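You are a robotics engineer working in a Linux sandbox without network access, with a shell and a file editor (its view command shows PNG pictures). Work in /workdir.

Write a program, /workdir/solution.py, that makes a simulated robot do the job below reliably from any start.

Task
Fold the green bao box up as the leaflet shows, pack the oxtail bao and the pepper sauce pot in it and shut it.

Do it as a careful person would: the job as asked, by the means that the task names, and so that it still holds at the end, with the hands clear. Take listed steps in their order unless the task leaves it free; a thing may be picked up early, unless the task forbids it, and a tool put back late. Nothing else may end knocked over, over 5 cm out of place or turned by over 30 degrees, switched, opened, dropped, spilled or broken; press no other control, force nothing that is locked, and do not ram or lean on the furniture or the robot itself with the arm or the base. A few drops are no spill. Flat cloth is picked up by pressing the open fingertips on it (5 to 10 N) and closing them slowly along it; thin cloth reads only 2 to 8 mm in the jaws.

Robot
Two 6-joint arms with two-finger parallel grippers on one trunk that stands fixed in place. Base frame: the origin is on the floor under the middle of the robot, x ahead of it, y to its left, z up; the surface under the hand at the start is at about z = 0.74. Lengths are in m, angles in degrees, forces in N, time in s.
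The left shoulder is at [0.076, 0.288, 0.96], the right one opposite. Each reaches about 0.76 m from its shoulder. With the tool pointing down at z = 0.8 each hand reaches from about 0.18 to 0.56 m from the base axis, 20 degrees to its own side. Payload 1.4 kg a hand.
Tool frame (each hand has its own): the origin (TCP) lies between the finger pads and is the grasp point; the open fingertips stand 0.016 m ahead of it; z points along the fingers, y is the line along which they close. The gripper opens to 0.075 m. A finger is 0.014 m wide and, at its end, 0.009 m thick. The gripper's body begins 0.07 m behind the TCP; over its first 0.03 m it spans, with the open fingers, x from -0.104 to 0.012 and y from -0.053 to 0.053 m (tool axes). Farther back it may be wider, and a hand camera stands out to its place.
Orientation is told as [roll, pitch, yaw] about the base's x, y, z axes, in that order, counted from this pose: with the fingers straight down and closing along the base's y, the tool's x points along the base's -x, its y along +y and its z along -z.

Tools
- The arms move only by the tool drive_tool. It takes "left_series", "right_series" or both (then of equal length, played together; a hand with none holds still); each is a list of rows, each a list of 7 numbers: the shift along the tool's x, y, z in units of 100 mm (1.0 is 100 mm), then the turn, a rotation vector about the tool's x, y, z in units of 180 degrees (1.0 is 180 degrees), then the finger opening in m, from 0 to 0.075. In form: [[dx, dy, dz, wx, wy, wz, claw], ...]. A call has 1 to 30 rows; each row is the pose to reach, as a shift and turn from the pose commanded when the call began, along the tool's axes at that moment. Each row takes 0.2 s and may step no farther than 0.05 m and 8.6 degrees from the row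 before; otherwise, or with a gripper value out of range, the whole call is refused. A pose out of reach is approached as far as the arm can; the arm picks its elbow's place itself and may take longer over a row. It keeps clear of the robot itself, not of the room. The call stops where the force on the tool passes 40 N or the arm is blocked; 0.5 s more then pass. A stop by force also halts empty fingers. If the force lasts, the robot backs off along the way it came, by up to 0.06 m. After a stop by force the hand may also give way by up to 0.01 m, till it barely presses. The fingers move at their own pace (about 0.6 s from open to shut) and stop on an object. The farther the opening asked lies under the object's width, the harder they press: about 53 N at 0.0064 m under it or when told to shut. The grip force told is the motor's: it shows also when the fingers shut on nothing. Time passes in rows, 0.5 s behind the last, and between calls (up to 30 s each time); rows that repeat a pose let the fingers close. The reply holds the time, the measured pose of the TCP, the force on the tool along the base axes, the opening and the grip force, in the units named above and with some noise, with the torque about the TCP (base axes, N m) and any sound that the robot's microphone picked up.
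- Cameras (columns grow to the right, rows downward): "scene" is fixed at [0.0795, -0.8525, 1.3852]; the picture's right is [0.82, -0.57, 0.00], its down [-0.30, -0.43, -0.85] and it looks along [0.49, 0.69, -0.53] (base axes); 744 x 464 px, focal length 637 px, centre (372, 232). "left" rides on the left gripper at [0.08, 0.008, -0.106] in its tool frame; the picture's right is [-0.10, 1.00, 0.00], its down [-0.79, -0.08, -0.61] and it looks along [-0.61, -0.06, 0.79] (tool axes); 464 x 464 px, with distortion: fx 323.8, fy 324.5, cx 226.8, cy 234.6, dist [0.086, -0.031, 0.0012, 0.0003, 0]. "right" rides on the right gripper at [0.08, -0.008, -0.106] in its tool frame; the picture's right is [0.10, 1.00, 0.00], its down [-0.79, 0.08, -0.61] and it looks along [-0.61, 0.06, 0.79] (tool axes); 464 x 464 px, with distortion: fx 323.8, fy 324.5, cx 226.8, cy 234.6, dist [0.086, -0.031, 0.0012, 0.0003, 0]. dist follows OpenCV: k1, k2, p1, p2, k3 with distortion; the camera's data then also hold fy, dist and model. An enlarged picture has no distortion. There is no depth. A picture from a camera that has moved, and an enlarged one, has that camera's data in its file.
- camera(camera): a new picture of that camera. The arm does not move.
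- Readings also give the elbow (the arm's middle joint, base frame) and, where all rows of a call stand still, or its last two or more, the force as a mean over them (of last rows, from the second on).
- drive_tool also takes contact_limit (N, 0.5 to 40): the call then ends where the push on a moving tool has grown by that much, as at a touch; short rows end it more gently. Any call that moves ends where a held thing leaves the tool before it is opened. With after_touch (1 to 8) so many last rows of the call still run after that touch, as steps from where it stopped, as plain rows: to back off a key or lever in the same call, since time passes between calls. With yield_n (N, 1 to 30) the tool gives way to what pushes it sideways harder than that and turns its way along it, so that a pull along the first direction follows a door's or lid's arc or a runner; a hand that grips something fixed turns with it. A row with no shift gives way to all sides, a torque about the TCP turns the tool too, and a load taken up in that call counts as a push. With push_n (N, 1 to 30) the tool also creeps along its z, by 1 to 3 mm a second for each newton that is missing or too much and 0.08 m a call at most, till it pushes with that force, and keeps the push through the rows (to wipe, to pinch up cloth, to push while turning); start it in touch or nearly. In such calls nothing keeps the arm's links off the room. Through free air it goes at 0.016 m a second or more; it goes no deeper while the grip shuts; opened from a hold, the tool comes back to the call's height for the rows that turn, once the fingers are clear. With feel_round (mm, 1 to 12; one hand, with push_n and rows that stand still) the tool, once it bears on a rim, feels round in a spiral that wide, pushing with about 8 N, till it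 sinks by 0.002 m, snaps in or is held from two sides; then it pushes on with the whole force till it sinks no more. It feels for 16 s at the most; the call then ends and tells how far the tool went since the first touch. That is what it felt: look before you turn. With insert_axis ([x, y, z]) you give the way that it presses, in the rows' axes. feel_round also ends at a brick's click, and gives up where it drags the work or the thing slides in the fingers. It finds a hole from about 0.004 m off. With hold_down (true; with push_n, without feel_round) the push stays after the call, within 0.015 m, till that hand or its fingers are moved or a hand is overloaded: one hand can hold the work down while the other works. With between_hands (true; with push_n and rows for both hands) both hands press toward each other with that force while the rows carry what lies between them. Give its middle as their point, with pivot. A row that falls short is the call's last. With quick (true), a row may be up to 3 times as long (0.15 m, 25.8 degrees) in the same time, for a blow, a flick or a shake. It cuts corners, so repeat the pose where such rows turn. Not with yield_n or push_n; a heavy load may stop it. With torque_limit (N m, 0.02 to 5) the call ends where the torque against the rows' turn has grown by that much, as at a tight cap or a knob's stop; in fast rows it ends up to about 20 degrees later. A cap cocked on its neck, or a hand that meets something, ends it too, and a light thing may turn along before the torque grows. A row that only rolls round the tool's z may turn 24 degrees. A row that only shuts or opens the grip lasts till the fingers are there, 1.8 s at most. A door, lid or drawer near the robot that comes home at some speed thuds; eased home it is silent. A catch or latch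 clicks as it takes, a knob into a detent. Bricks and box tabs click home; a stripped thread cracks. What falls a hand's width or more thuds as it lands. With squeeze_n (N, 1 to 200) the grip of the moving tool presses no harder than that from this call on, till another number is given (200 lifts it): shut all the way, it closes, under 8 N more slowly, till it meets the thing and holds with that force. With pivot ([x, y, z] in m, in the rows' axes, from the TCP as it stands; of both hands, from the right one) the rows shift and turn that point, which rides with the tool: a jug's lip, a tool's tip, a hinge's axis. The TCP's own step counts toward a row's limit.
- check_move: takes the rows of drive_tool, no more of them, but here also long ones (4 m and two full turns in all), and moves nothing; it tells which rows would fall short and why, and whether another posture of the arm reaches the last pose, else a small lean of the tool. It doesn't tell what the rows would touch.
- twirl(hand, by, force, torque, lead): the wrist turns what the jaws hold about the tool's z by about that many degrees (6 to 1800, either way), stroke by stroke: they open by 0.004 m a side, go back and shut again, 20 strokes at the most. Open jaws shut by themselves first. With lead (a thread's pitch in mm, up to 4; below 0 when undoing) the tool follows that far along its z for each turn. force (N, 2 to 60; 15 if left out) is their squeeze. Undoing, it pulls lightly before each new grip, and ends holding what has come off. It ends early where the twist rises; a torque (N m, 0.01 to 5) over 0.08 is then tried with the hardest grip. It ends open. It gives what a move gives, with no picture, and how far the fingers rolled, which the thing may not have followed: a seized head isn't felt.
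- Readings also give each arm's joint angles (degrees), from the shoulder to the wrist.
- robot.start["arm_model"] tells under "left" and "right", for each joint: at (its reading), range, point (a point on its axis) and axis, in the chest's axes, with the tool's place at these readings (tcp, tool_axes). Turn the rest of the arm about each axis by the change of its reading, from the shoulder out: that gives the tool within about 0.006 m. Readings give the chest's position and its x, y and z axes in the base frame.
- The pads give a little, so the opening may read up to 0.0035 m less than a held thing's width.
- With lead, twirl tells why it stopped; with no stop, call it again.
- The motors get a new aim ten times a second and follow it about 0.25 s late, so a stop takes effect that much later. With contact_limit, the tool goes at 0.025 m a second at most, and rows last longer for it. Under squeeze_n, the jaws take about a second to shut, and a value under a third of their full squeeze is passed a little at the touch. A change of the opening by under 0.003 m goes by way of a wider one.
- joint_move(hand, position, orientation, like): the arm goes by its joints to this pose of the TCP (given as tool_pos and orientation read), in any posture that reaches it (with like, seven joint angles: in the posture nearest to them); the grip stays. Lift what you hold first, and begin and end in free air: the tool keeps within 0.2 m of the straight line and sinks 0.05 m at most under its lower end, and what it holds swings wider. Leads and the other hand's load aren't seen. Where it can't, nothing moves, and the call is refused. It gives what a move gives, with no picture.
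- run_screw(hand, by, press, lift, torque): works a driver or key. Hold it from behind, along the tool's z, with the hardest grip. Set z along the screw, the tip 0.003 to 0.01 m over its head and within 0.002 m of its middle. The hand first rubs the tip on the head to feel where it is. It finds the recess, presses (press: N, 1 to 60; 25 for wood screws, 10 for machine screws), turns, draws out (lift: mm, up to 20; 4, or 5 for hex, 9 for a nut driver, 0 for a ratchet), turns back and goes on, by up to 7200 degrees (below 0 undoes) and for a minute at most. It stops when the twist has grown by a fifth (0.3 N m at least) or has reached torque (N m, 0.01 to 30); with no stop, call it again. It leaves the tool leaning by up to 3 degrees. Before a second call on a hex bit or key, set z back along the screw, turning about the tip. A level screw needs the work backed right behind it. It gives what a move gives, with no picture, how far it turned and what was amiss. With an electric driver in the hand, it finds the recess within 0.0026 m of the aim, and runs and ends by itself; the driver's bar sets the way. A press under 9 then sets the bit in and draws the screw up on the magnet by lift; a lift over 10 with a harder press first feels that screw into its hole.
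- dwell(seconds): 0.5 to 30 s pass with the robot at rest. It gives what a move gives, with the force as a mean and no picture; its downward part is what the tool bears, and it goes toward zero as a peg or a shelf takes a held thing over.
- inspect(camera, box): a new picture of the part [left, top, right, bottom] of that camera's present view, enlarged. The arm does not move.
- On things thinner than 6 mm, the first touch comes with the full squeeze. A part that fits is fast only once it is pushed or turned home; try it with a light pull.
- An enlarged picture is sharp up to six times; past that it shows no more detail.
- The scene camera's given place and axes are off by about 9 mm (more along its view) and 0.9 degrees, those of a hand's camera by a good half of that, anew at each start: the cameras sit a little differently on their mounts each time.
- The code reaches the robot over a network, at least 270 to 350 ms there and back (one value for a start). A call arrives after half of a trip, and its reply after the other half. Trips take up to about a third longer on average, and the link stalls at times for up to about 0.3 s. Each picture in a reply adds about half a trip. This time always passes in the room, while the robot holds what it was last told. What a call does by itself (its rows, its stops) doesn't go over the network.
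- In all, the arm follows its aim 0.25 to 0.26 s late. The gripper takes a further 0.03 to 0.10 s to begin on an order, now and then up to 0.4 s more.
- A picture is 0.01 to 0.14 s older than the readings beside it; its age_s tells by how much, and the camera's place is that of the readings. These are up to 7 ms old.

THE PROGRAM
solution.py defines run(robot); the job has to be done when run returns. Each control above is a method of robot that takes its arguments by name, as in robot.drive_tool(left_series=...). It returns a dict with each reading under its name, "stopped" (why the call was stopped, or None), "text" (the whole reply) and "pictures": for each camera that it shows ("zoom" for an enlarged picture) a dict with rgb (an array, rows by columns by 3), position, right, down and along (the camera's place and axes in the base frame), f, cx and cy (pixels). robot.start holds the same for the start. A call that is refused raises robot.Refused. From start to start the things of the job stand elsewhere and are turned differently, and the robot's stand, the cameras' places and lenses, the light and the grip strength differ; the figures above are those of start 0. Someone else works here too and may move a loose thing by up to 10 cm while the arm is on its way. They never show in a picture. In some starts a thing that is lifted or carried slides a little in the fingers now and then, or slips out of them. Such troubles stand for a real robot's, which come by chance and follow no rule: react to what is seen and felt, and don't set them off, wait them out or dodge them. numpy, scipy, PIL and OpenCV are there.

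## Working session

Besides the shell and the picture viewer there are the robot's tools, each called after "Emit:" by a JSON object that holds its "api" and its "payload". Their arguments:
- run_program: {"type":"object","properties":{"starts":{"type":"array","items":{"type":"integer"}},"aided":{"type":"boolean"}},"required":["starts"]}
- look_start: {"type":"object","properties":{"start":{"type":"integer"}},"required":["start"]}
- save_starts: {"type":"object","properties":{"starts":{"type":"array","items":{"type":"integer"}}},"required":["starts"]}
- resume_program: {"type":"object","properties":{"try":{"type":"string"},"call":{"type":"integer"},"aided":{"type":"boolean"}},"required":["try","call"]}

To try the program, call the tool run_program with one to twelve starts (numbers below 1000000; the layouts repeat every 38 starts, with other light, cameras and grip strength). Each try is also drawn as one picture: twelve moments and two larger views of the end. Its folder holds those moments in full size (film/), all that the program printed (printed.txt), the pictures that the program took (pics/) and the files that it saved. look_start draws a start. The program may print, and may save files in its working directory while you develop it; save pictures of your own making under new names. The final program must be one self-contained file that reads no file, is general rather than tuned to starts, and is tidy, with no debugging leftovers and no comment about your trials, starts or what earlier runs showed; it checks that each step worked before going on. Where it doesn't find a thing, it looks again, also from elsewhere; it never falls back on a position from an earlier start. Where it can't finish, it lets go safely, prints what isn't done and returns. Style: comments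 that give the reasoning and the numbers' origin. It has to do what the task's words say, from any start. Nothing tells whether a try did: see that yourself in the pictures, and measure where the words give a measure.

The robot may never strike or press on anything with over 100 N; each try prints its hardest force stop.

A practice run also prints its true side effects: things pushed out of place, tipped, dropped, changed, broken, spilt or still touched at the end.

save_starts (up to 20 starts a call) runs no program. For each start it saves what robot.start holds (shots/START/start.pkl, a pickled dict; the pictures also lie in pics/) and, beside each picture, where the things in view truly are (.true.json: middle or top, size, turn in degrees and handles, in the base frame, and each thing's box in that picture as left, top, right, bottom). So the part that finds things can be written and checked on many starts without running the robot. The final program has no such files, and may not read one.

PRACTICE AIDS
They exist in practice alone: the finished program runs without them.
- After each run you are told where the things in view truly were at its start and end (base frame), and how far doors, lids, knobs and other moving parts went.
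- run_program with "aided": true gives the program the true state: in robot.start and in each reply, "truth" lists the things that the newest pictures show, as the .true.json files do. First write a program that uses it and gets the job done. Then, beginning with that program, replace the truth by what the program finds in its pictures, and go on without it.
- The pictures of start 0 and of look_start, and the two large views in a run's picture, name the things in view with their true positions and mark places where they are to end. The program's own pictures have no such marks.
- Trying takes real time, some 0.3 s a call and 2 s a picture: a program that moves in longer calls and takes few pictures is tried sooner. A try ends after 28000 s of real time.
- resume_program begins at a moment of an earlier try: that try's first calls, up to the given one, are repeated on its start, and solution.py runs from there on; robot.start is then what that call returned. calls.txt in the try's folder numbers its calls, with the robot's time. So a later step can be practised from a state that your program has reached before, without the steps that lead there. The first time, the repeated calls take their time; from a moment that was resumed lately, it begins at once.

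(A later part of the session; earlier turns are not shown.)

View /workdir/v/leaf.png

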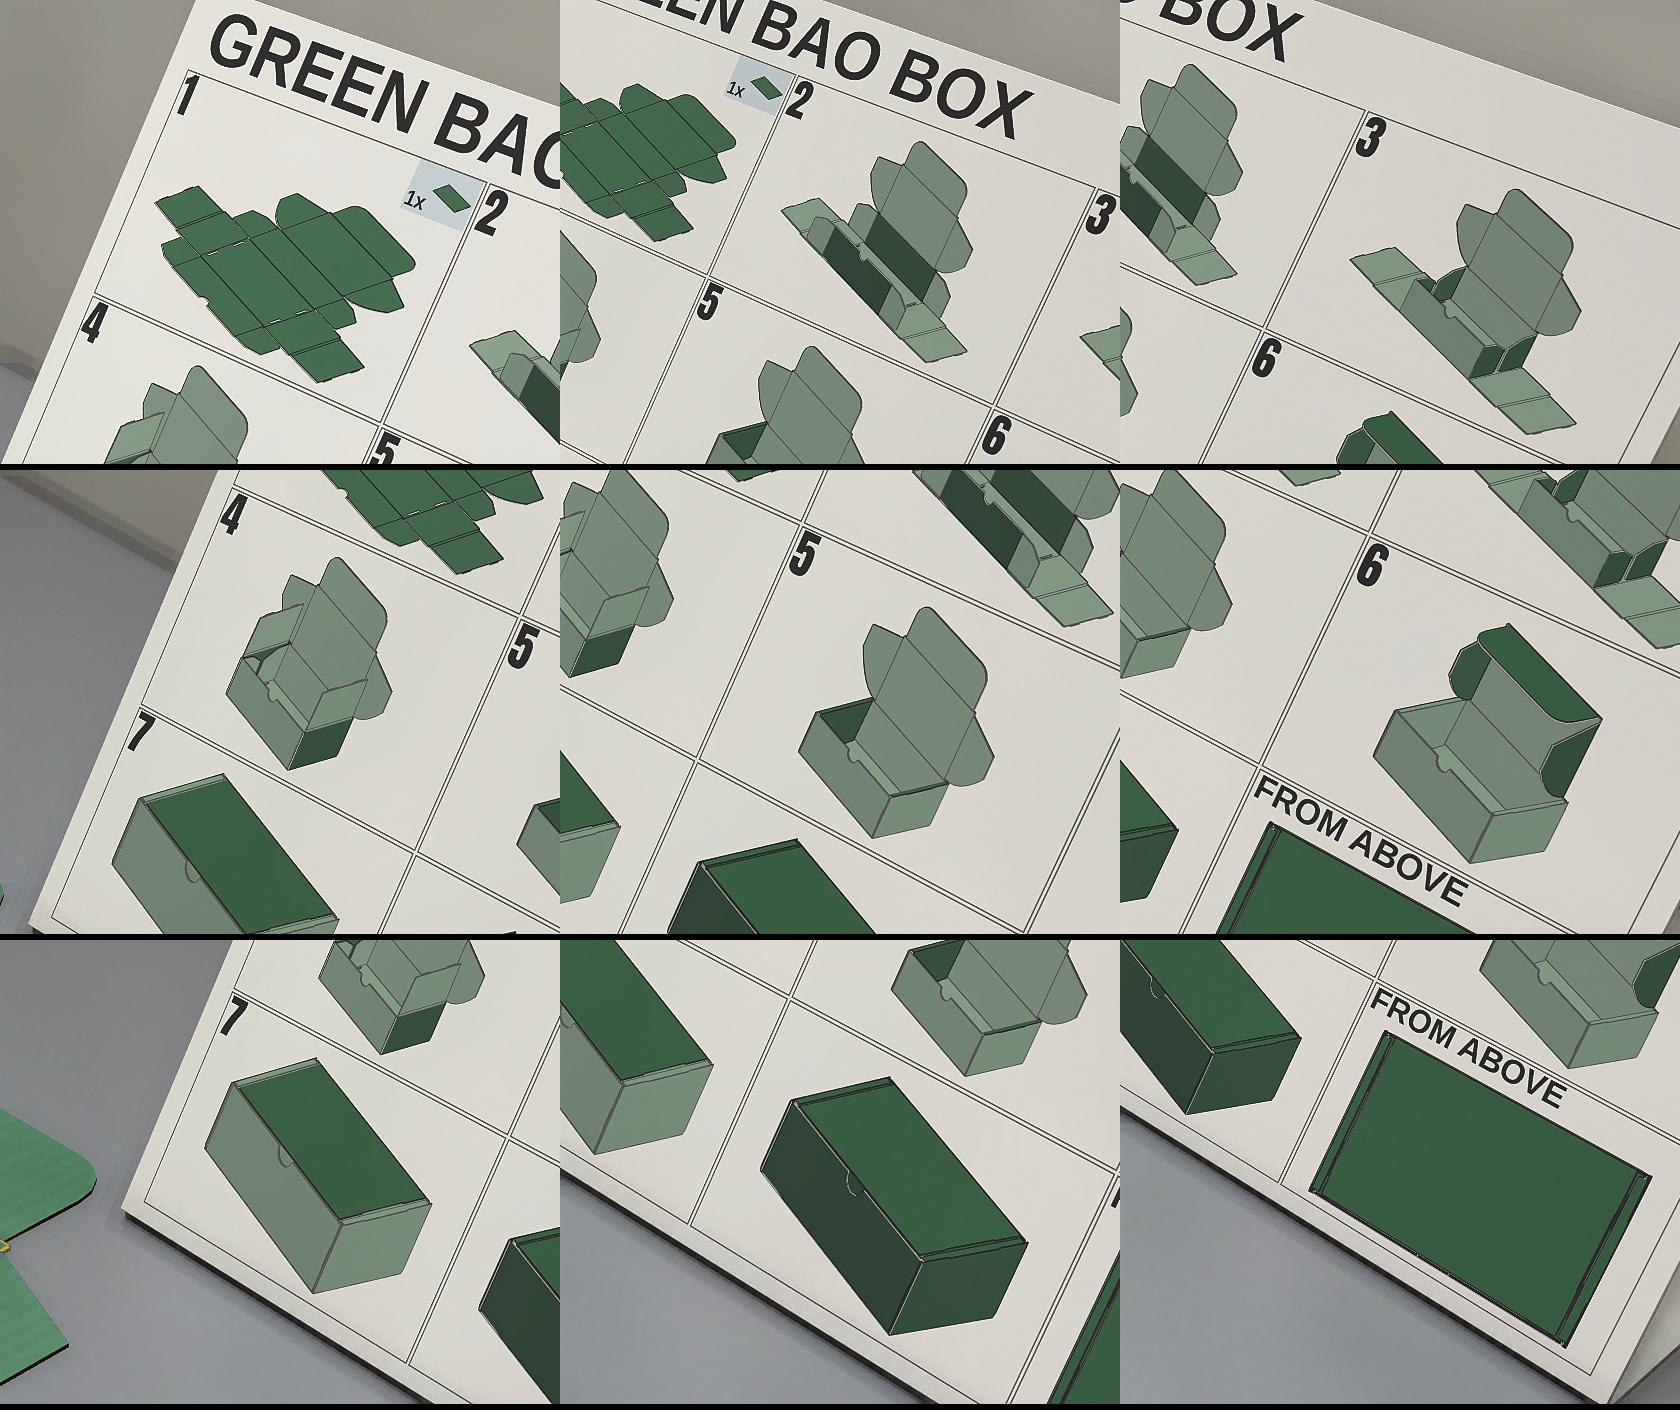

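```bash
cd /workdir && cat src/base.py src/model.py src/arm.py
```

```text
import numpy as np
import cv2
from scipy.spatial.transform import Rotation

TABLE = 0.74
DOWN = np.diag([-1.0, 1.0, -1.0])


def rot(vec):
    """Rotation matrix of a rotation vector in radians."""
    return cv2.Rodrigues(np.asarray(vec, float).reshape(3, 1))[0]


def rotvec(R):
    return Rotation.from_matrix(R).as_rotvec()


def rx(deg):
    return rot([np.radians(deg), 0, 0])


def ry(deg):
    return rot([0, np.radians(deg), 0])


def rz(deg):
    return rot([0, 0, np.radians(deg)])


def pose(R=None, p=(0, 0, 0)):
    T = np.eye(4)
    if R is not None:
        T[:3, :3] = R
    T[:3, 3] = p
    return T


def inv(T):
    return pose(T[:3, :3].T, -T[:3, :3].T @ T[:3, 3])


def apply(T, P):
    return np.asarray(P, float) @ T[:3, :3].T + T[:3, 3]


def about(point, vec):
    """The motion that turns by a rotation vector about an axis through a point."""
    R = rot(vec)
    return pose(R, np.asarray(point) - R @ point)


def blend(A, B, s):
    R = rot(s * rotvec(B[:3, :3] @ A[:3, :3].T)) @ A[:3, :3]
    return pose(R, (1 - s) * A[:3, 3] + s * B[:3, 3])


def gap(A, B):
    """Distance (m) and angle (degrees) between two poses."""
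    return (np.linalg.norm(A[:3, 3] - B[:3, 3]),
            np.degrees(np.linalg.norm(rotvec(A[:3, :3] @ B[:3, :3].T))))


def unit(v):
    v = np.asarray(v, float)
    return v / np.linalg.norm(v)


def read_pose(reply, side):
    R = Rotation.from_euler("xyz", reply[side + "_orientation"], degrees=True).as_matrix()
    return pose(R @ DOWN, reply[side + "_tool_pos"])
# The blank, in mm, in the box's frame: origin in the middle of the floor, x toward the lid,
# y to the left, z up from the card's mid-plane. Measured on a rectified picture of the blank.
CARD = 0.0016


def blank_panels():
    """name -> (parent, a point of the crease, the axis that folds it up, outline)."""
    def whole(half):
        return half + [(x, -y) for x, y in reversed(half)]

    notch = [(-111.3, 0.1), (-112.8, 5.5), (-116.8, 9.5), (-122.3, 11)]
    panels = {
        "floor": (None, (0, 0), (0, 1), whole([(-56, 90.7), (56, 90.7)])),
        "front": ("floor", (-56, 0), (0, 1), whole(notch + [(-122.3, 88.6), (-56, 88.6)])),
        "back": ("floor", (56, 0), (0, -1), whole([(56, 88.6), (122.9, 88.6)])),
        "lid": ("back", (122.9, 0), (0, -1), whole([(122.9, 82.5), (232.4, 82.5)])),
        "tuck": ("lid", (232.4, 0), (0, -1), whole(
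            [(232.4, 78.2), (271.8, 78.2), (280.2, 76.6), (287.3, 71.8), (292.1, 64.7), (293.8, 56.3)])),
    }
    ear = [(58.5, 88.6), (58.5, 136), (62.5, 139.8), (105.3, 139.8), (119.3, 115), (121, 88.6)]
    wing = [(125, 82.5), (126.2, 91.5), (129.8, 101.5), (136.2, 111.3), (145.2, 121), (156.8, 130.9),
            (170.5, 140.8), (206.3, 140.8), (227.5, 82.5)]
    for side, s in (("left", 1), ("right", -1)):
        for name, parent, y, outline in (
                ("front ear", "front", 88.6, [(-x, y) for x, y in ear]),
                ("back ear", "back", 88.6, ear),
                ("outer", "floor", 90.7, [(-56.6, 90.7), (-56.6, 157.7), (56.6, 157.7), (56.6, 90.7)]),
                ("top", side + " outer", 157.7, [(-53.5, 157.7), (-53.4, 162.5), (53.4, 162.5), (53.5, 157.7)]),
                ("inner", side + " top", 162.5, [(-53.4, 162.5), (-50.6, 227.4), (50.6, 227.4), (53.4, 162.5)]),
                ("wing", "lid", 82.5, wing)):
            panels[side + " " + name] = (parent, (0, s * y), (s, 0), [(x, s * y) for x, y in outline])
    return {n: (parent, np.r_[p, 0] / 1000, np.r_[a, 0.0], np.array(o, float) / 1000)
            for n, (parent, p, a, o) in panels.items()}


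PANELS = blank_panels()
NAMES = list(PANELS)


def panel_frames(folds):
    """Where each panel's flat coordinates go, in the box's frame, at these crease angles."""
    frames = {}
    for name, (parent, point, axis, _) in PANELS.items():
        frames[name] = np.eye(4) if parent is None else (
            frames[parent] @ about(point, axis * np.radians(folds.get(name, 0.0))))
    return frames


def inside(outline, P):
    """Which of the points P lie within a polygon."""
    a, b = outline[:, None], np.roll(outline, -1, 0)[:, None]
    dy = np.where(b[..., 1] == a[..., 1], 1e-12, b[..., 1] - a[..., 1])
    crossing = a[..., 0] + (P[:, 1] - a[..., 1]) / dy * (b[..., 0] - a[..., 0])
    return (((a[..., 1] > P[:, 1]) != (b[..., 1] > P[:, 1])) & (P[:, 0] < crossing)).sum(0) % 2 == 1


def rim_samples(step=0.004):
    """Points along all panel edges: panel number, point and outward normal, flat."""
    index, points, normals = [], [], []
    for i, name in enumerate(NAMES):
        outline = PANELS[name][3]
        turn = np.sign(cv2.contourArea(outline.astype(np.float32), True))
        for a, b in zip(outline, np.roll(outline, -1, 0)):
            length = np.linalg.norm(b - a)
            n = int(round(length / step))
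            for k in range(n):
                index.append(i)
                points.append(np.r_[a + (b - a) * (k + 0.5) / n, 0])
                normals.append(np.array([b[1] - a[1], a[0] - b[0], 0]) * turn / length)
    return np.array(index), np.array(points), np.array(normals)


RIM_PANEL, RIM_POINT, RIM_NORMAL = rim_samples()


def first_hit(frames, eye, P):
    """Along the rays from eye through P: share of the way to the first panel, and its number."""
    nearest, which = np.full(len(P), np.inf), np.full(len(P), -1)
    for i, name in enumerate(NAMES):
        back = inv(frames[name])
        e, Q = apply(back, eye), apply(back, P)
        t = e[2] / np.where(np.abs(e[2] - Q[:, 2]) < 1e-9, 1e-9, e[2] - Q[:, 2])
        hit = (t > 0) & (t < nearest) & inside(PANELS[name][3], (e + t[:, None] * (Q - e))[:, :2])
        nearest[hit], which[hit] = t[hit], i
    return nearest, which


class View:
    """A picture with its camera's data. Pixel centres lie at whole numbers."""

    def __init__(self, picture):
        self.rgb = np.ascontiguousarray(picture["rgb"])
        R = Rotation.from_matrix(np.array([picture[k] for k in ("right", "down", "along")]).T)
        self.told = pose(R.as_matrix(), picture["position"])
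        self.f = np.array([picture["f"], picture.get("fy", picture["f"])])
        self.centre = np.array([picture["cx"], picture["cy"]]) - 0.5
        self.dist = np.array(picture.get("dist", np.zeros(5)), float)
        image = self.rgb.astype(np.float32)
        self.light = image.mean(2)
        self.green = image[..., 1] - 0.5 * (image[..., 0] + image[..., 2])
        self.blocked = np.zeros(self.light.shape, np.float32)

    def pixels(self, P):
        """Pixels of points in the camera's axes."""
        z = np.maximum(P[..., 2], 1e-3)
        x, y = np.clip(P[..., 0] / z, -1.2, 1.2), np.clip(P[..., 1] / z, -1.2, 1.2)
        k1, k2, p1, p2, k3 = self.dist
        r2 = x * x + y * y
        k = 1 + r2 * (k1 + r2 * (k2 + r2 * k3))
        return np.stack([x * k + 2 * p1 * x * y + p2 * (r2 + 2 * x * x),
                         y * k + p1 * (r2 + 2 * y * y) + 2 * p2 * x * y], -1) * self.f + self.centre

    def rays(self, uv):
        """Directions, in the camera's axes and with z = 1, that these pixels look along."""
        uv = np.asarray(uv, float)
        P = np.concatenate([(uv - self.centre) / self.f, np.ones(uv.shape[:-1] + (1,))], -1)
        for _ in range(6 if self.dist.any() else 0):
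            P[..., :2] += (uv - self.pixels(P)) / self.f
        return P

    def sample(self, image, uv, outside=np.nan):
        uv = uv.astype(np.float32)
        return cv2.remap(image, uv[..., 0], uv[..., 1], cv2.INTER_LINEAR,
                         borderMode=cv2.BORDER_CONSTANT, borderValue=outside)
SIDES = ("left", "right")
TIP = 0.016          # the fingertips lie this far ahead of the TCP
OPEN = 0.075
STIFFNESS = np.array([80, 80, 80, 12, 12, 10.0])     # N m per radian, from pressing on the table
FRICTION = np.radians([0.17, 0.33, 0.30, 0.20, 0.25, 0.25])     # how far a moving joint trails


class Failure(Exception):
    """A step could not be done; the text says which."""


class Aim:
    """A true tool pose, with the opening and a force that the tool's point `at` is to exert there."""

    def __init__(self, target, grip=None, push=(0, 0, 0), at=(0, 0, TIP)):
        self.target, self.grip, self.push, self.at = target, grip, np.array(push, float), at


class Arm:
    """One arm: its kinematics, and how its true pose differs from the pose that it reads."""

    def __init__(self, start, side):
        model = start["arm_model"][side]
        self.side = side
        self.used = [i for i, (low, high) in enumerate(model["range"]) if high > low]
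        chest = pose(np.array(start["chest axes"], float).T, start["chest position"])
        self.zero = np.radians(model["at"])[self.used]
        self.limits = np.radians(model["range"])[self.used]
        self.points = apply(chest, np.array(model["point"])[self.used])
        self.axes = np.array([unit(chest[:3, :3] @ model["axis"][i]) for i in self.used])
        axes = Rotation.from_matrix(np.array(model["tool_axes"], float).T).as_matrix()
        self.tool = chest @ pose(axes, model["tcp"])
        self.told_mount = inv(read_pose(start, side)) @ View(start["pictures"][side]).told
        self.mount = self.told_mount
        self.error = np.zeros((3, 6))      # per joint: offset, give under load, play
        self.sag = np.zeros(6)             # what weight leaves between command and reading
        self.way = np.zeros(6)             # the way that each joint last went, from -1 to 1
        self.update(start)
        self.command = self.read
        self.grip = min(self.width, OPEN)

    def update(self, reply):
        self.read = read_pose(reply, self.side)
        self.q = np.radians(reply[self.side + "_joint angles"])[self.used]
        self.width = reply[self.side + "_grip_width"]
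        self.force = np.array(reply.get(self.side + "_mean force", reply[self.side + "_force"]))

    def forward(self, q):
        """The tool's pose, and each joint's point and axis, at joint angles q."""
        R, t = np.eye(3), np.zeros(3)
        points, axes = np.empty((6, 3)), np.empty((6, 3))
        for j, (p, a, angle) in enumerate(zip(self.points, self.axes, q - self.zero)):
            points[j], axes[j] = R @ p + t, R @ a
            R = R @ rot(a * angle)
            t = points[j] - R @ p
        return pose(R, t) @ self.tool, points, axes

    def inverse(self, target, q):
        q = np.array(q, float)
        for _ in range(40):
            T, points, axes = self.forward(q)
            miss = np.r_[target[:3, 3] - T[:3, 3], rotvec(target[:3, :3] @ T[:3, :3].T)]
            if np.abs(miss).max() < 1e-4:
                break
            J = np.vstack([np.cross(axes, T[:3, 3] - points).T, axes.T])
            step = np.linalg.solve(J.T @ J + 1e-5 * np.eye(6), J.T @ miss)
            q += step * min(1.0, 0.4 / np.abs(step).max())
        return q

    def margin(self, target):
        """How many degrees the tightest joint has left at this pose; below 0 it is out of reach."""
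        q = self.inverse(target, self.zero)
        if gap(self.forward(q)[0], target)[0] > 0.001:
            return -90.0
        return np.degrees(min((q - self.limits[:, 0]).min(), (self.limits[:, 1] - q).min()))

    def loads(self, q):
        """What each kind of joint error scales with: 1, gravity's torque, and its sign."""
        T, p, axes = self.forward(q)
        middles = np.array([p[1], (p[1] + p[2]) / 2, (p[2] + p[3]) / 2, (p[3] + p[4]) / 2, p[5],
                            apply(T, [-0.04, 0, -0.09])])
        weights = np.outer([0, 1.4, 1.0, 0.45, 0.4, 0.7], [0, 0, -9.81])     # rough link masses
        torque = np.array([np.cross(middles[j:] - p[j], weights[j:]).sum(0) @ axes[j] for j in range(6)])
        return np.array([np.ones(6), torque / 5, np.tanh(torque / 0.1)])

    def correction(self, q):
        """The motion that takes the pose as read to the true pose."""
        return self.forward(q + (self.error * self.loads(q)).sum(0))[0] @ inv(self.forward(q)[0])

    @property
    def sign(self):
        return 1 if self.side == "left" else -1

    @property
    def pose(self):
        return self.correction(self.q) @ self.read

    @property
    def camera(self):
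        return self.pose @ self.mount

    def joints(self, target, q):
        """The joint angles to be read when the tool truly is at the target."""
        for _ in range(2):
            q = self.inverse(inv(self.correction(q)) @ target, q)
        return q

    def commands(self, aims):
        """The (pose, opening) to command for each aim: soft joints need a lead to move and to push."""
        q, last, grip, result = self.inverse(self.read, self.q), self.pose, self.grip, []
        for aim in aims:
            for share in (0.75, 1.0):
                before, q = q, self.joints(blend(last, aim.target, share), q)
                self.way = np.clip(self.way + (q - before) / FRICTION, -1, 1)
            T, points, axes = self.forward(q)
            lead = np.cross(axes, apply(T, aim.at) - points) @ aim.push / STIFFNESS
            last, grip = aim.target, grip if aim.grip is None else aim.grip
            result.append((self.forward(q + lead + self.sag + self.way * FRICTION)[0], grip))
        return result


class Rig:
    """Both arms, moved by true poses in the base frame."""

    def __init__(self, robot):
        self.robot = robot
        self.arms = {side: Arm(robot.start, side) for side in SIDES}
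        self.left, self.right = self.arms["left"], self.arms["right"]
        self.heard = ""

    def note(self, reply):
        self.reply = reply
        for arm in self.arms.values():
            arm.update(reply)

    def play(self, paths, step=0.03, turn=8.0, hold=0, **options):
        """Run {arm: [(commanded pose, opening), ...]}; the arms pass their waypoints together."""
        rows = {arm: [] for arm in paths}
        last = {arm: (arm.command, arm.grip) for arm in paths}
        for k in range(max(map(len, paths.values()))):
            aims = {arm: path[min(k, len(path) - 1)] for arm, path in paths.items()}
            spans = [np.array(gap(last[arm][0], aims[arm][0])) / [step, turn] for arm in paths]
            count = max(1, int(np.ceil(np.max(spans) - 1e-6)))
            for arm in paths:
                (A, a), (B, b) = last[arm], aims[arm]
                rows[arm] += [(blend(A, B, s), a + s * (b - a)) for s in np.arange(1, count + 1) / count]
            last = aims
        for arm in paths:
            rows[arm] += [last[arm]] * hold
        for first in range(0, len(rows[arm]), 30):
            series = {}
            for arm in paths:
                shifts = [(inv(arm.command) @ T, grip) for T, grip in rows[arm][first:first + 30]]
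                series[arm.side + "_series"] = [
                    np.r_[D[:3, 3] * 10, rotvec(D[:3, :3]) / np.pi, np.clip(grip, 0, OPEN)].tolist()
                    for D, grip in shifts]
            reply = self.robot.drive_tool(**series, **options)
            self.note(reply)
            for arm in paths:
                arm.command, arm.grip = rows[arm][first:first + 30][-1]
                if reply["stopped"]:
                    arm.command = arm.read
            if reply["stopped"]:
                if "left the tool" in reply["stopped"]:
                    return self.play({arm: path[-1:] for arm, path in paths.items()}, step, turn, hold, **options)
                if "contact_limit" in options:
                    return False
                raise Failure("a move was stopped: " + reply["stopped"])
            if any("out of reach" in key for key in reply):
                raise Failure("a pose was out of reach")
        return True

    def move(self, paths, **options):
        """Like play, with a true pose or an Aim, or a list of them, for each arm."""
        commanded = {}
        for arm, path in paths.items():
            path = path if isinstance(path, list) else [path]
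            commanded[arm] = arm.commands([p if isinstance(p, Aim) else Aim(p) for p in path])
        return self.play(commanded, **options)

    def settle(self, paths, **options):
        """Move through free air, then take up what the soft joints left short."""
        self.move(paths, hold=1, **options)
        for arm in paths:
            lag = arm.inverse(arm.command, arm.q) - arm.inverse(arm.read, arm.q) - arm.way * FRICTION
            arm.sag += 0.7 * (np.clip(lag, -0.04, 0.04) - arm.sag)

    def look(self, camera):
        return View(self.robot.camera(camera=camera)["pictures"][camera])
```

```bash
cd /workdir && cat src/calib.py src/dev.py src/see0.py src/fold.py src/move.py src/walls.py
```

```text
def find_tip(light, guess):
    """The pixel of a fingertip's end, in a picture in which the finger is the darkest thing."""
    x0, y0 = np.round(guess).astype(int) - 36
    patch = cv2.resize(light[y0:y0 + 72, x0:x0 + 72], None, fx=4, fy=4, interpolation=cv2.INTER_CUBIC)
    level = 0.5 * (np.percentile(patch, 4) + np.percentile(patch[:100], 20))
    labels = cv2.connectedComponents((patch < level).astype(np.uint8))[1]
    foot = labels[-1][labels[-1] > 0]
    if not len(foot):
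        return None
    rows, cols = np.nonzero(labels == np.bincount(foot).argmax())
    top = rows.min()
    if top == 0:
        return None
    return np.array([x0 + (cols[np.abs(rows - top - 10) <= 4].mean() + 0.5) / 4, y0 + top / 4]) - 0.5


def hand(tip, yaw=0.0, pitch=0.0, roll=0.0, at=(0, 0, TIP)):
    """The tool pose that puts the tool's point `at` on `tip`."""
    R = rz(yaw) @ ry(pitch) @ rx(roll) @ DOWN
    return pose(R, np.asarray(tip, float) - R @ at)


def calibrate(rig, box, shots):
    """Fit joint errors, camera mounts and the blank's place to the camera poses that the blank shows."""
    data = {}
    for arm in rig.arms.values():
        own = [s for s in shots if s["arm"] is arm]
        view, width = own[0]["view"], own[0]["width"]
        ends = np.array([[0.006, s * (width / 2 + 0.001), 0.0142] for s in (-1, 1)])
        light = np.median([s["view"].light for s in own], 0).astype(np.float32)
        tips = [find_tip(light, guess) for guess in view.pixels(apply(inv(arm.told_mount), ends))]
        data[arm] = own, view, ends, np.array(tips), [(arm.loads(s["q"]), inv(arm.forward(s["q"])[0]) @ s["read"]) for s in own]
    spread = np.r_[[0.005] * 3, [0.01] * 3, np.radians([0.7, 0.7, 0.7, 2, 1, 2]),
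                   np.radians([1e-3, 0.3, 1, 1, 1, 1e-3]), np.radians([1e-3, 0.3, 0.1, 0.25, 0.25, 0.25])]
    spread = np.r_[0.02, 0.02, 0.05, spread, spread]

    def unpack(x):
        for arm, own in zip(data, x[3:].reshape(2, -1)):
            arm.mount = arm.told_mount @ pose(rot(own[3:6]), own[:3])
            arm.error = own[6:].reshape(3, 6)
        return pose(rot([0, 0, x[2]]) @ box[:3, :3], box[:3, 3] + [x[0], x[1], 0])

    def misses(x):
        place, result = unpack(x), [x / spread]
        for arm, (own, view, ends, tips, known) in data.items():
            result.append((view.pixels(apply(inv(arm.mount), ends)) - tips).ravel() / 0.4)
            for shot, (loads, tool) in zip(own, known):
                T = arm.forward(shot["q"] + (arm.error * loads).sum(0))[0] @ tool
                seen = place @ shot["camera"] @ inv(arm.mount)
                result += [(seen[:3, 3] - T[:3, 3]) / 0.0007, rotvec(seen[:3, :3] @ T[:3, :3].T) / 0.003]
        return np.concatenate(result)

    fit = least_squares(misses, np.zeros(len(spread)), x_scale=spread, loss="soft_l1", f_scale=2, max_nfev=12)
    L('calib', fit.cost, fit.nfev, np.round(fit.x[:3], 4))
    for arm in data: L(arm.side, np.round(arm.mount[:3, 3] * 1000, 1), np.round(np.degrees(arm.error), 2))
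    L('rms', np.sqrt(np.mean(fit.fun[len(spread):] ** 2)), 'max', np.abs(fit.fun[len(spread):]).max())
    return unpack(fit.x)


def survey(rig, box):
    shots = []
    for arm, s in ((rig.left, 1), (rig.right, -1)):
        other = rig.right if arm is rig.left else rig.left
        rig.move({other: Aim(hand([0.27, -s * 0.4, 0.92]), OPEN)}, step=0.045)
        for x, y, h, yaw, pitch, roll in (
                (0.0, 0.10, 0.12, 0, 0, -15), (0.0, 0.06, 0.11, -50, 0, 0), (0.02, 0.07, 0.09, -90, -15, 10),
                (0.06, 0.05, 0.10, -90, -20, -25), (0.0, 0.0, 0.10, -40, -15, -25), (0.0, 0.02, 0.10, 0, -25, 0),
                (0.04, 0.02, 0.12, 0, -5, -40), (0.0, 0.10, 0.10, 45, 0, 0), (0.06, 0.10, 0.08, 0, 10, -20)):
            T = hand(box[:3, 3] + [x - 0.03, s * y, h], s * yaw, pitch, s * roll)
            if arm.margin(T) < 4:
                L('skip', arm.side, x, y, yaw, pitch, roll)
                continue
            rig.move({arm: Aim(T, OPEN)}, step=0.045, hold=2)
            view = rig.look(arm.side)
            camera, count = fit_flat(view, inv(box) @ arm.camera)
            L(arm.side, count)
            shots.append(dict(arm=arm, view=view, camera=camera, q=arm.q, read=arm.read, width=arm.width))
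    return calibrate(rig, box, shots)
import pickle, time, os
_LOG = open('log.txt', 'w')
def L(*a):
    print(*[np.round(x, 4).tolist() if isinstance(x, np.ndarray) else round(float(x), 4) if isinstance(x, (float, np.floating)) else x for x in a], file=_LOG, flush=True)
HIDE = []
def truth(r):
    return {t['name'].replace('green bao box', '').strip(): t for t in r.get('truth', [])}
def angles(r):
    return ' '.join('%s=%.0f' % (''.join(w[0] for w in n.split()), t['now']) for n, t in sorted(truth(r).items()) if 'now' in t and abs(t['now']) > 1.5 and not any(h in n for h in HIDE))
def true_box(r):
    b = truth(r)['']
    return pose(rz(b['yaw'] + 90), b['centre'][:2] + [TABLE + CARD / 2])
_STD = set(['stopped', 'text', 'time', 'chest position', 'chest axes', 'truth', 'pictures'] + [s + k for s in ('left', 'right') for k in ('_tool_pos', '_orientation', '_force', '_mean force', '_wrist_torque', '_grip_width', '_finger_force', '_joint angles', '_elbow', " joints allow a turn about the tool's z of")])
class Spy:
    """counts calls, logs unusual reply keys"""
    def __init__(self, robot):
        self.r = robot; self.start = robot.start; self.Refused = robot.Refused; self.n = 0; self.last = robot.start; self.known = truth(robot.start)
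    def __getattr__(self, name):
        def call(**kw):
            r = getattr(self.r, name)(**kw); self.n += 1; self.last = r; self.known.update(truth(r))
            extra = {k: v for k, v in r.items() if k not in _STD}
            if name in ('drive_tool', 'dwell', 'joint_move') and (extra or r['stopped']): L('   #%d' % self.n, name, r['stopped'], extra)
            return r
        return call
def save(rig, name, **extra):
    extra['gauge'] = getattr(rig, 'gauge', np.eye(4))
    if hasattr(rig, 'scene'): extra['scene'] = (dict(f=rig.scene[0].f, centre=rig.scene[0].centre, dist=rig.scene[0].dist), rig.scene[1])
    pickle.dump(dict(arms={s: a.__dict__ for s, a in rig.arms.items()}, n=rig.robot.n, folds=getattr(rig, 'folds', {}), **extra), open(name + '.pkl', 'wb'))
    L('== saved', name, 'at call', rig.robot.n)
def load(robot, path):
    d = pickle.load(open('/workdir/runs/' + path + '.pkl', 'rb'))
    rig = Rig.__new__(Rig); rig.robot = Spy(robot); rig.robot.n = d['n']; rig.heard = ''
    rig.arms = {}
    for s in SIDES:
        a = Arm.__new__(Arm); a.sag = np.zeros(6); a.way = np.zeros(6); a.__dict__.update(d['arms'][s]); rig.arms[s] = a
        old = a.read; a.update(robot.start); g = gap(old, a.read); L('resume', s, 'off by', np.round(g, 4))
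        if g[0] > 0.003: a.command = a.read @ inv(old) @ a.command
    rig.left, rig.right = rig.arms['left'], rig.arms['right']; rig.reply = robot.start
    rig.gauge = d.get('gauge', np.eye(4)); rig.folds = d.get('folds', {})
    if 'scene' in d:
        v = View.__new__(View); v.__dict__.update(d['scene'][0]); rig.scene = (v, d['scene'][1])
    return rig, d
def snap(rig, name, point=None, size=0.2, cam='scene'):
    if point is None: im = rig.robot.camera(camera=cam)['pictures'][cam]['rgb']
    else:
        v = rig.scene if cam == 'scene' else None
        c = apply(inv(v[1]), point); uv = v[0].pixels(c); h = size / c[2] * v[0].f[0] / 2
        im = rig.robot.inspect(camera=cam, box=[float(max(uv[0] - h * 1.6, 0)), float(max(uv[1] - h, 0)), float(min(uv[0] + h * 1.6, 744)), float(min(uv[1] + h, 464))])['pictures']['zoom']['rgb']
    cv2.imwrite('s_%03d_%s.png' % (rig.robot.n, name), im[..., ::-1])
def status(rig, box, tag, arms=None):
    out = []
    for a in arms or rig.arms.values():
        out += [a.side[0], np.round(apply(inv(box) @ a.pose, [0, 0, TIP]) * 1000, 1), 'F', np.round(box[:3, :3].T @ a.force, 1), 'w', round(a.width * 1000, 1)]
    kdata(rig); t = truth(rig.robot.last); b = t.get('')
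    L('#%d' % rig.robot.n, tag, *out, angles(rig.robot.last), (b['centre'], b['yaw'], b['tilt']) if b else '')
KD = []
def kdata(rig):
    for a in rig.arms.values():
        r = rig.reply; T, p, ax = a.forward(a.q)
        J = np.vstack([np.cross(ax, T[:3, 3] - p).T, ax.T])
        tau = J.T @ np.r_[a.force, r[a.side + '_wrist_torque']]
        dq = a.inverse(a.command, a.q) - a.inverse(a.read, a.q)
        KD.append((a.side, dq, tau))
    pickle.dump(KD, open('kd.pkl', 'wb'))

_REF = {'': ('centre', (0, 0)), 'front wall': ('pivot', (-56, 0)), 'back wall': ('pivot', (56, 0)), 'left outer wall': ('pivot', (0, 90.7)), 'right outer wall': ('pivot', (0, -90.7))}
def true_box(r):
    t = truth(r); A = np.array([p for n, (k, p) in _REF.items() if n in t]) / 1000; B = np.array([t[n][k][:2] for n, (k, p) in _REF.items() if n in t])
    if len(A) < 3: return pose(rz(t['']['yaw'] + 90), t['']['centre'][:2] + [TABLE + CARD / 2])
    a, b = A - A.mean(0), B - B.mean(0); R = rz(np.degrees(np.arctan2((a[:, 0] * b[:, 1] - a[:, 1] * b[:, 0]).sum(), (a * b).sum())))
    return pose(R, np.r_[B.mean(0) - R[:2, :2] @ A.mean(0), TABLE + CARD / 2])
def st(rig, tag, *arms):
    r = rig.robot.last; b = tb(rig); box = rig.gauge @ b; out = []
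    for a in arms: out += [a.side[0], np.round(apply(inv(box) @ a.pose, [0, 0, TIP]) * 1000).astype(int), 'F', np.round(box[:3, :3].T @ a.force).astype(int), 'w', round(a.width * 1000, 1), rig.reply[a.side + '_finger_force']]
    L('#%d' % rig.robot.n, tag, *out, angles(dict(truth=rig.robot.known.values())), 'box', np.round(b[:2, 3] * 1000).astype(int), round(np.degrees(np.arctan2(b[1, 0], b[0, 0])), 1), *(['TILT', rig.robot.known['']['tilt']] if rig.robot.known['']['tilt'] else []))
def tb(rig): return true_box(rig.robot.last if '' in truth(rig.robot.last) else dict(truth=rig.robot.known.values()))
def tbox(rig): return rig.gauge @ tb(rig)
def zoom(rig, name, dz=0.05, size=0.3): snap(rig, name, tb(rig)[:3, 3] + [0.02, 0, dz], size)

def guarded(f):
    def run(robot):
        try: f(robot)
        except Failure as e: L('FAILURE', e)
    return run
_Q = [False]
def quiet(v): _Q[0] = v
_st = st
def st(rig, tag, *arms):
    if not _Q[0]: _st(rig, tag, *arms)
def tilt(rig, arm):
    R = inv(rig.box)[:3, :3] @ arm.pose[:3, :3] @ DOWN
    return np.round(Rotation.from_matrix(R).as_euler('ZYX', degrees=True), 1)
_ALIAS = {'front wall': 'front', 'back wall': 'back', 'lid': 'lid'}
def _name(n):
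    n = _ALIAS.get(n, n)
    for a, b in ((' outer wall', ' outer'), (' inner wall', ' inner'), (' wall top', ' top'), (' lid wing', ' wing')): n = n.replace(a, b)
    return 'tuck' if 'tuck' in n else n
def see(rig, picture=False):
    if picture: rig.robot.camera(camera='scene')
    if not hasattr(rig, 'folds'): rig.folds = {}
    rig.folds.update({_name(n): t['now'] for n, t in rig.robot.known.items() if 'now' in t})
    rig.box = tbox(rig)
    return rig.folds
THICK = 0.009        # a fingertip's thickness
HALF = 0.007         # and half its width
UP = np.array([0, 0, 1.0])


def grasp_axes(arm, yaw, pitch, roll, lean=0.0):
    """A hand's axes in the box's frame. The angles are the right hand's; the left one mirrors them."""
    return ry(-lean) @ rz(-arm.sign * yaw) @ ry(pitch) @ rx(-arm.sign * roll) @ DOWN


def touch(box, arm, point, toward, angles, push=(0, 0, 0), width=0.0, finger=0):
    """The aim that puts a fingertip's foremost corner, seen along `toward`, on a point of the box's frame."""
    R = grasp_axes(arm, *angles)
    middle = np.array([0, finger * (width + THICK) / 2, TIP])
    half = np.array([HALF, THICK / 2 if finger else THICK + width / 2, 0])
    at = middle + half * np.clip(R.T @ toward / 0.15, -1, 1)
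    return Aim(box @ pose(R, point - R @ at), width, box[:3, :3] @ push, at)


def keyed(keys, x):
    keys = np.array(keys, float)
    return [np.interp(x, keys[:, 0], column) for column in keys[:, 1:].T]


def steps(a, b, size=9):
    return np.linspace(a, b, int(np.ceil(abs(b - a) / size)) + 1)


def beside(rig, arm):
    """A pose on the arm's own side from which all work on the box can be reached in a straight line."""
    return touch(rig.box, arm, [-0.01, arm.sign * 0.22, 0.13], -UP, (90, -30, 0))


def hold(rig, arm, x, y, width=0.0, force=20, angles=(90, -38, 0), high=0.1):
    box = rig.box
    f = lambda z, N=0: touch(box, arm, [x, y, z], -UP, angles, -N * UP, width)
    rig.settle({arm: [f(high), f(0.012)]}, squeeze_n=200)
    rig.move({arm: [f(-0.003), f(0.001, force)]}, step=0.01, hold=1)
    return [f(0.001), f(0.012), f(high)]


def hook(rig, arm, hinge, out, length, top, angles, N):
    """Hook a flat flap's edge and carry it up. hinge: point on the crease; out: direction to the edge."""
    out, box = np.array(out, float), rig.box

    def f(a, r=length, z=0.0, push=0, down=0):
        along = out * np.cos(np.radians(a)) + UP * np.sin(np.radians(a))
        return touch(box, arm, hinge + along * r + UP * z, -out - UP, angles, -unit(along + out) * push - UP * down)

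    for clear in length + np.array([0.003, 0.006, 0.002, 0.009]):
        rig.settle({arm: [f(0, clear, 0.04), f(0, clear, 0.007)]}, squeeze_n=200)
        rig.move({arm: [f(0, clear, -0.001), f(0, clear, -0.001, 0, 4)]}, step=0.005, hold=1)
        rig.move({arm: f(0, length, -0.001, N + 2, 4)}, step=0.008, hold=1)
        rig.move({arm: [f(a, push=N) for a in (6, 12)]}, hold=1); st(rig, 'caught', arm)
        if abs((apply(inv(box) @ arm.pose, f(0).at) - hinge) @ out - length) < 0.014:
            break
        rig.move({arm: [pose(None, UP * 0.02) @ arm.pose]})
    rig.move({arm: [f(a, push=N) for a in steps(12, top)[1:]]}, hold=1); st(rig, 'carried', arm)
    rig.move({arm: [f(top, length + 0.015), f(top * 0.6, length + 0.025)]}, hold=1); st(rig, 'let go', arm)


def press(rig, arm, folds, name, point, angles, face=-1, **more):
    """The aim that puts the fingertips on a point of a panel, on its outer (-1) or inner (1) face."""
    frame = panel_frames(folds)[name]
    return touch(rig.box, arm, apply(frame, [*point, face * CARD / 2]), -face * frame[:3, 2], angles, **more)
def heading(T):
    return np.degrees(np.arctan2(T[1, 0], T[0, 0]))


def rest(rig, *arms):
    rig.move({arm: hand([0.3, arm.sign * 0.3, 0.93], 0, -10, -arm.sign * 15) for arm in arms}, step=0.045)


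def drag(rig, goal, N=9):
    """Slide the blank to a goal under two fingers pressed on its side flaps."""
    box = rig.box
    spots = {arm: np.array([0.0, arm.sign * 0.19, 0]) for arm in rig.arms.values()}

    def f(arm, p, z, push=(0, 0, 0)):
        R = grasp_axes(arm, 0, -5, 0)
        return Aim(pose(R, p + UP * z - R @ [0, 0, TIP]), 0.0, push)

    def tips():
        return {arm: apply(arm.pose, [0, 0, TIP]) * [1, 1, 0] + UP * box[2, 3] for arm in spots}

    rig.settle({a: [f(a, apply(box, spots[a]), z) for z in (0.1, 0.012)] for a in spots}, squeeze_n=200)
    rig.move({a: [f(a, apply(box, spots[a]), 0, -UP * n) for n in (0, N)] for a in spots}, step=0.008, hold=1)
    spots = {arm: apply(inv(box), p) for arm, p in tips().items()}
    for share in (0.5, 0.55, 0.65, 0.75):
        here = tips()
        way = {a: apply(goal, spots[a]) - here[a] for a in spots}
        L('way', *[np.round(w[:2] * 1000) for w in way.values()])
        if max(np.linalg.norm(w) for w in way.values()) < 0.006:
            break
        push = {a: N * (share * way[a] / max(np.linalg.norm(way[a]), 0.006) - UP) for a in spots}
        rig.move({a: [f(a, here[a], 0, push[a]), f(a, here[a] + way[a], 0, push[a])] for a in spots}, step=0.01, hold=1); st(rig, 'dragged')
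    rig.move({a: [f(a, p, 0, -UP * 2), f(a, p, 0.012), f(a, p, 0.1)] for a, p in tips().items()}); st(rig, 'up')


def shift(rig, arm, centre, yaw, to, height):
    f = lambda p, z, grip=None: Aim(hand([p[0], p[1], TABLE + z], yaw, -10), grip)
    rig.settle({arm: [f(centre, 0.1, OPEN), f(centre, 0.06)]}, squeeze_n=200)
    rig.move({arm: f(centre, height)}, step=0.015, hold=1)
    rig.move({arm: f(centre, height, 0.0)}, hold=6, squeeze_n=10); L('grip', arm.width, arm.force)
    rig.move({arm: [f(centre, 0.07), f(to, 0.07)]}, step=0.02); L('carried', arm.width)
    rig.move({arm: f(to, height)}, step=0.012, hold=1)
    rig.move({arm: f(to, height, OPEN)}, hold=3, squeeze_n=200)
    rig.move({arm: f(to, 0.1)})
BACK_KEYS = [(45, 0.085, 0, 0, 76), (65, 0.065, 10, 20, 62), (85, 0.058, 20, 15, 60),
             (100, 0.055, 25, 5, 60), (120, 0.052, 28, -5, 55), (145, 0.052, 25, -20, 45)]


def behind_back(rig, arm, a, y=0.066, push=0.0):
    r, *angles = keyed(BACK_KEYS, a)
    return press(rig, arm, {"back": a}, "back", (0.056 + r, arm.sign * y), angles, push=push * panel_frames({"back": a})["back"][:3, 2])


def on_wing(rig, arm, back, wing, twist, out=0.050, grip=None, lid=0):
    name = arm.side + " wing"
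    frame = panel_frames({"back": back, "lid": lid, name: wing})[name]
    return Aim(rig.box @ frame @ pose(grasp_axes(arm, twist, 0, 90), (0.186, arm.sign * (0.0825 + out), 0)), grip)


def crack_wing(rig):
    Lh, Rh = rig.left, rig.right
    rig.move({Lh: touch(rig.box, Lh, [0.15, 0.17, 0.1], -UP, (0, -5, 0))})
    up = hold(rig, Rh, 0.108, -0.02, 0.0, 20, (90, -33, 0)); st(rig, 'held', Rh)
    hook(rig, Lh, np.array([0.18, 0.0825, 0]), (0, 1, 0), 0.0583, 50, (0, -5, -5), 4)
    rig.move({Rh: up})


def raise_back(rig):
    Lh, Rh = rig.left, rig.right
    up = hold(rig, Rh, -0.04, -0.06, 0.0, 20, (90, -38, -20)); st(rig, 'held', Rh)
    w = rig.folds['left wing']
    rig.settle({Lh: [on_wing(rig, Lh, 0, 45, 0, 0.11, 0.02), on_wing(rig, Lh, 0, w + 4, 0, 0.09, 0.02)]}); st(rig, 'before', Lh)
    rig.move({Lh: on_wing(rig, Lh, 0, w + 7, 0, 0.048)}, step=0.012); st(rig, 'round', Lh)
    rig.move({Lh: on_wing(rig, Lh, 0, w + 7, 0, 0.048, 0.0)}, hold=5, squeeze_n=35); st(rig, 'pinched', Lh)
    for k in ((30, 30, 5), (60, 28, 22), (90, 25, 42), (115, 25, 50)):
        rig.move({Lh: on_wing(rig, Lh, *k, 0.048)}, step=0.015, hold=1); st(rig, 'back %d' % k[0], Lh)
    for k in ((90, 10, 48), (88, -15, 48), (86, -32, 48), (80, 0, 40), (60, 5, 28)):
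        rig.move({Lh: on_wing(rig, Lh, *k, 0.048)}, step=0.015, hold=1); st(rig, 'wing %d' % k[1], Lh)
    rig.move({Lh: on_wing(rig, Lh, 60, 5, 28, grip=0.03)}, hold=2, squeeze_n=200); st(rig, 'open', Lh)
    rig.move({Lh: on_wing(rig, Lh, 60, 10, 28, 0.1)}); st(rig, 'off', Lh)
    rig.move({Rh: up}); see(rig); save(rig, 'back1')


def overfold_back(rig):
    Lh, Rh = rig.left, rig.right
    a = rig.folds['back'] - 10
    rig.move({Lh: Aim(pose(None, (0.02, 0.04, 0)) @ behind_back(rig, Lh, a, 0.175).target, 0.0)})
    up = hold(rig, Rh, -0.0, -0.2, 0.075, 20, (90, -38, 0)); st(rig, 'held', Rh)
    rig.settle({Lh: behind_back(rig, Lh, a, 0.175)}); st(rig, 'entry', Lh)
    rig.move({Lh: behind_back(rig, Lh, a)}); st(rig, 'under', Lh)
    rig.move({Lh: [behind_back(rig, Lh, x, push=np.interp(x, [100, 152], [1, 7])) for x in steps(a, 152)]}, hold=1); st(rig, 'over', Lh)
    rig.robot.dwell(seconds=5)
    rig.move({Lh: [behind_back(rig, Lh, x) for x in steps(152, 68)]}); st(rig, 'eased', Lh)
    rig.move({Lh: behind_back(rig, Lh, 68, 0.19), Rh: up})
```

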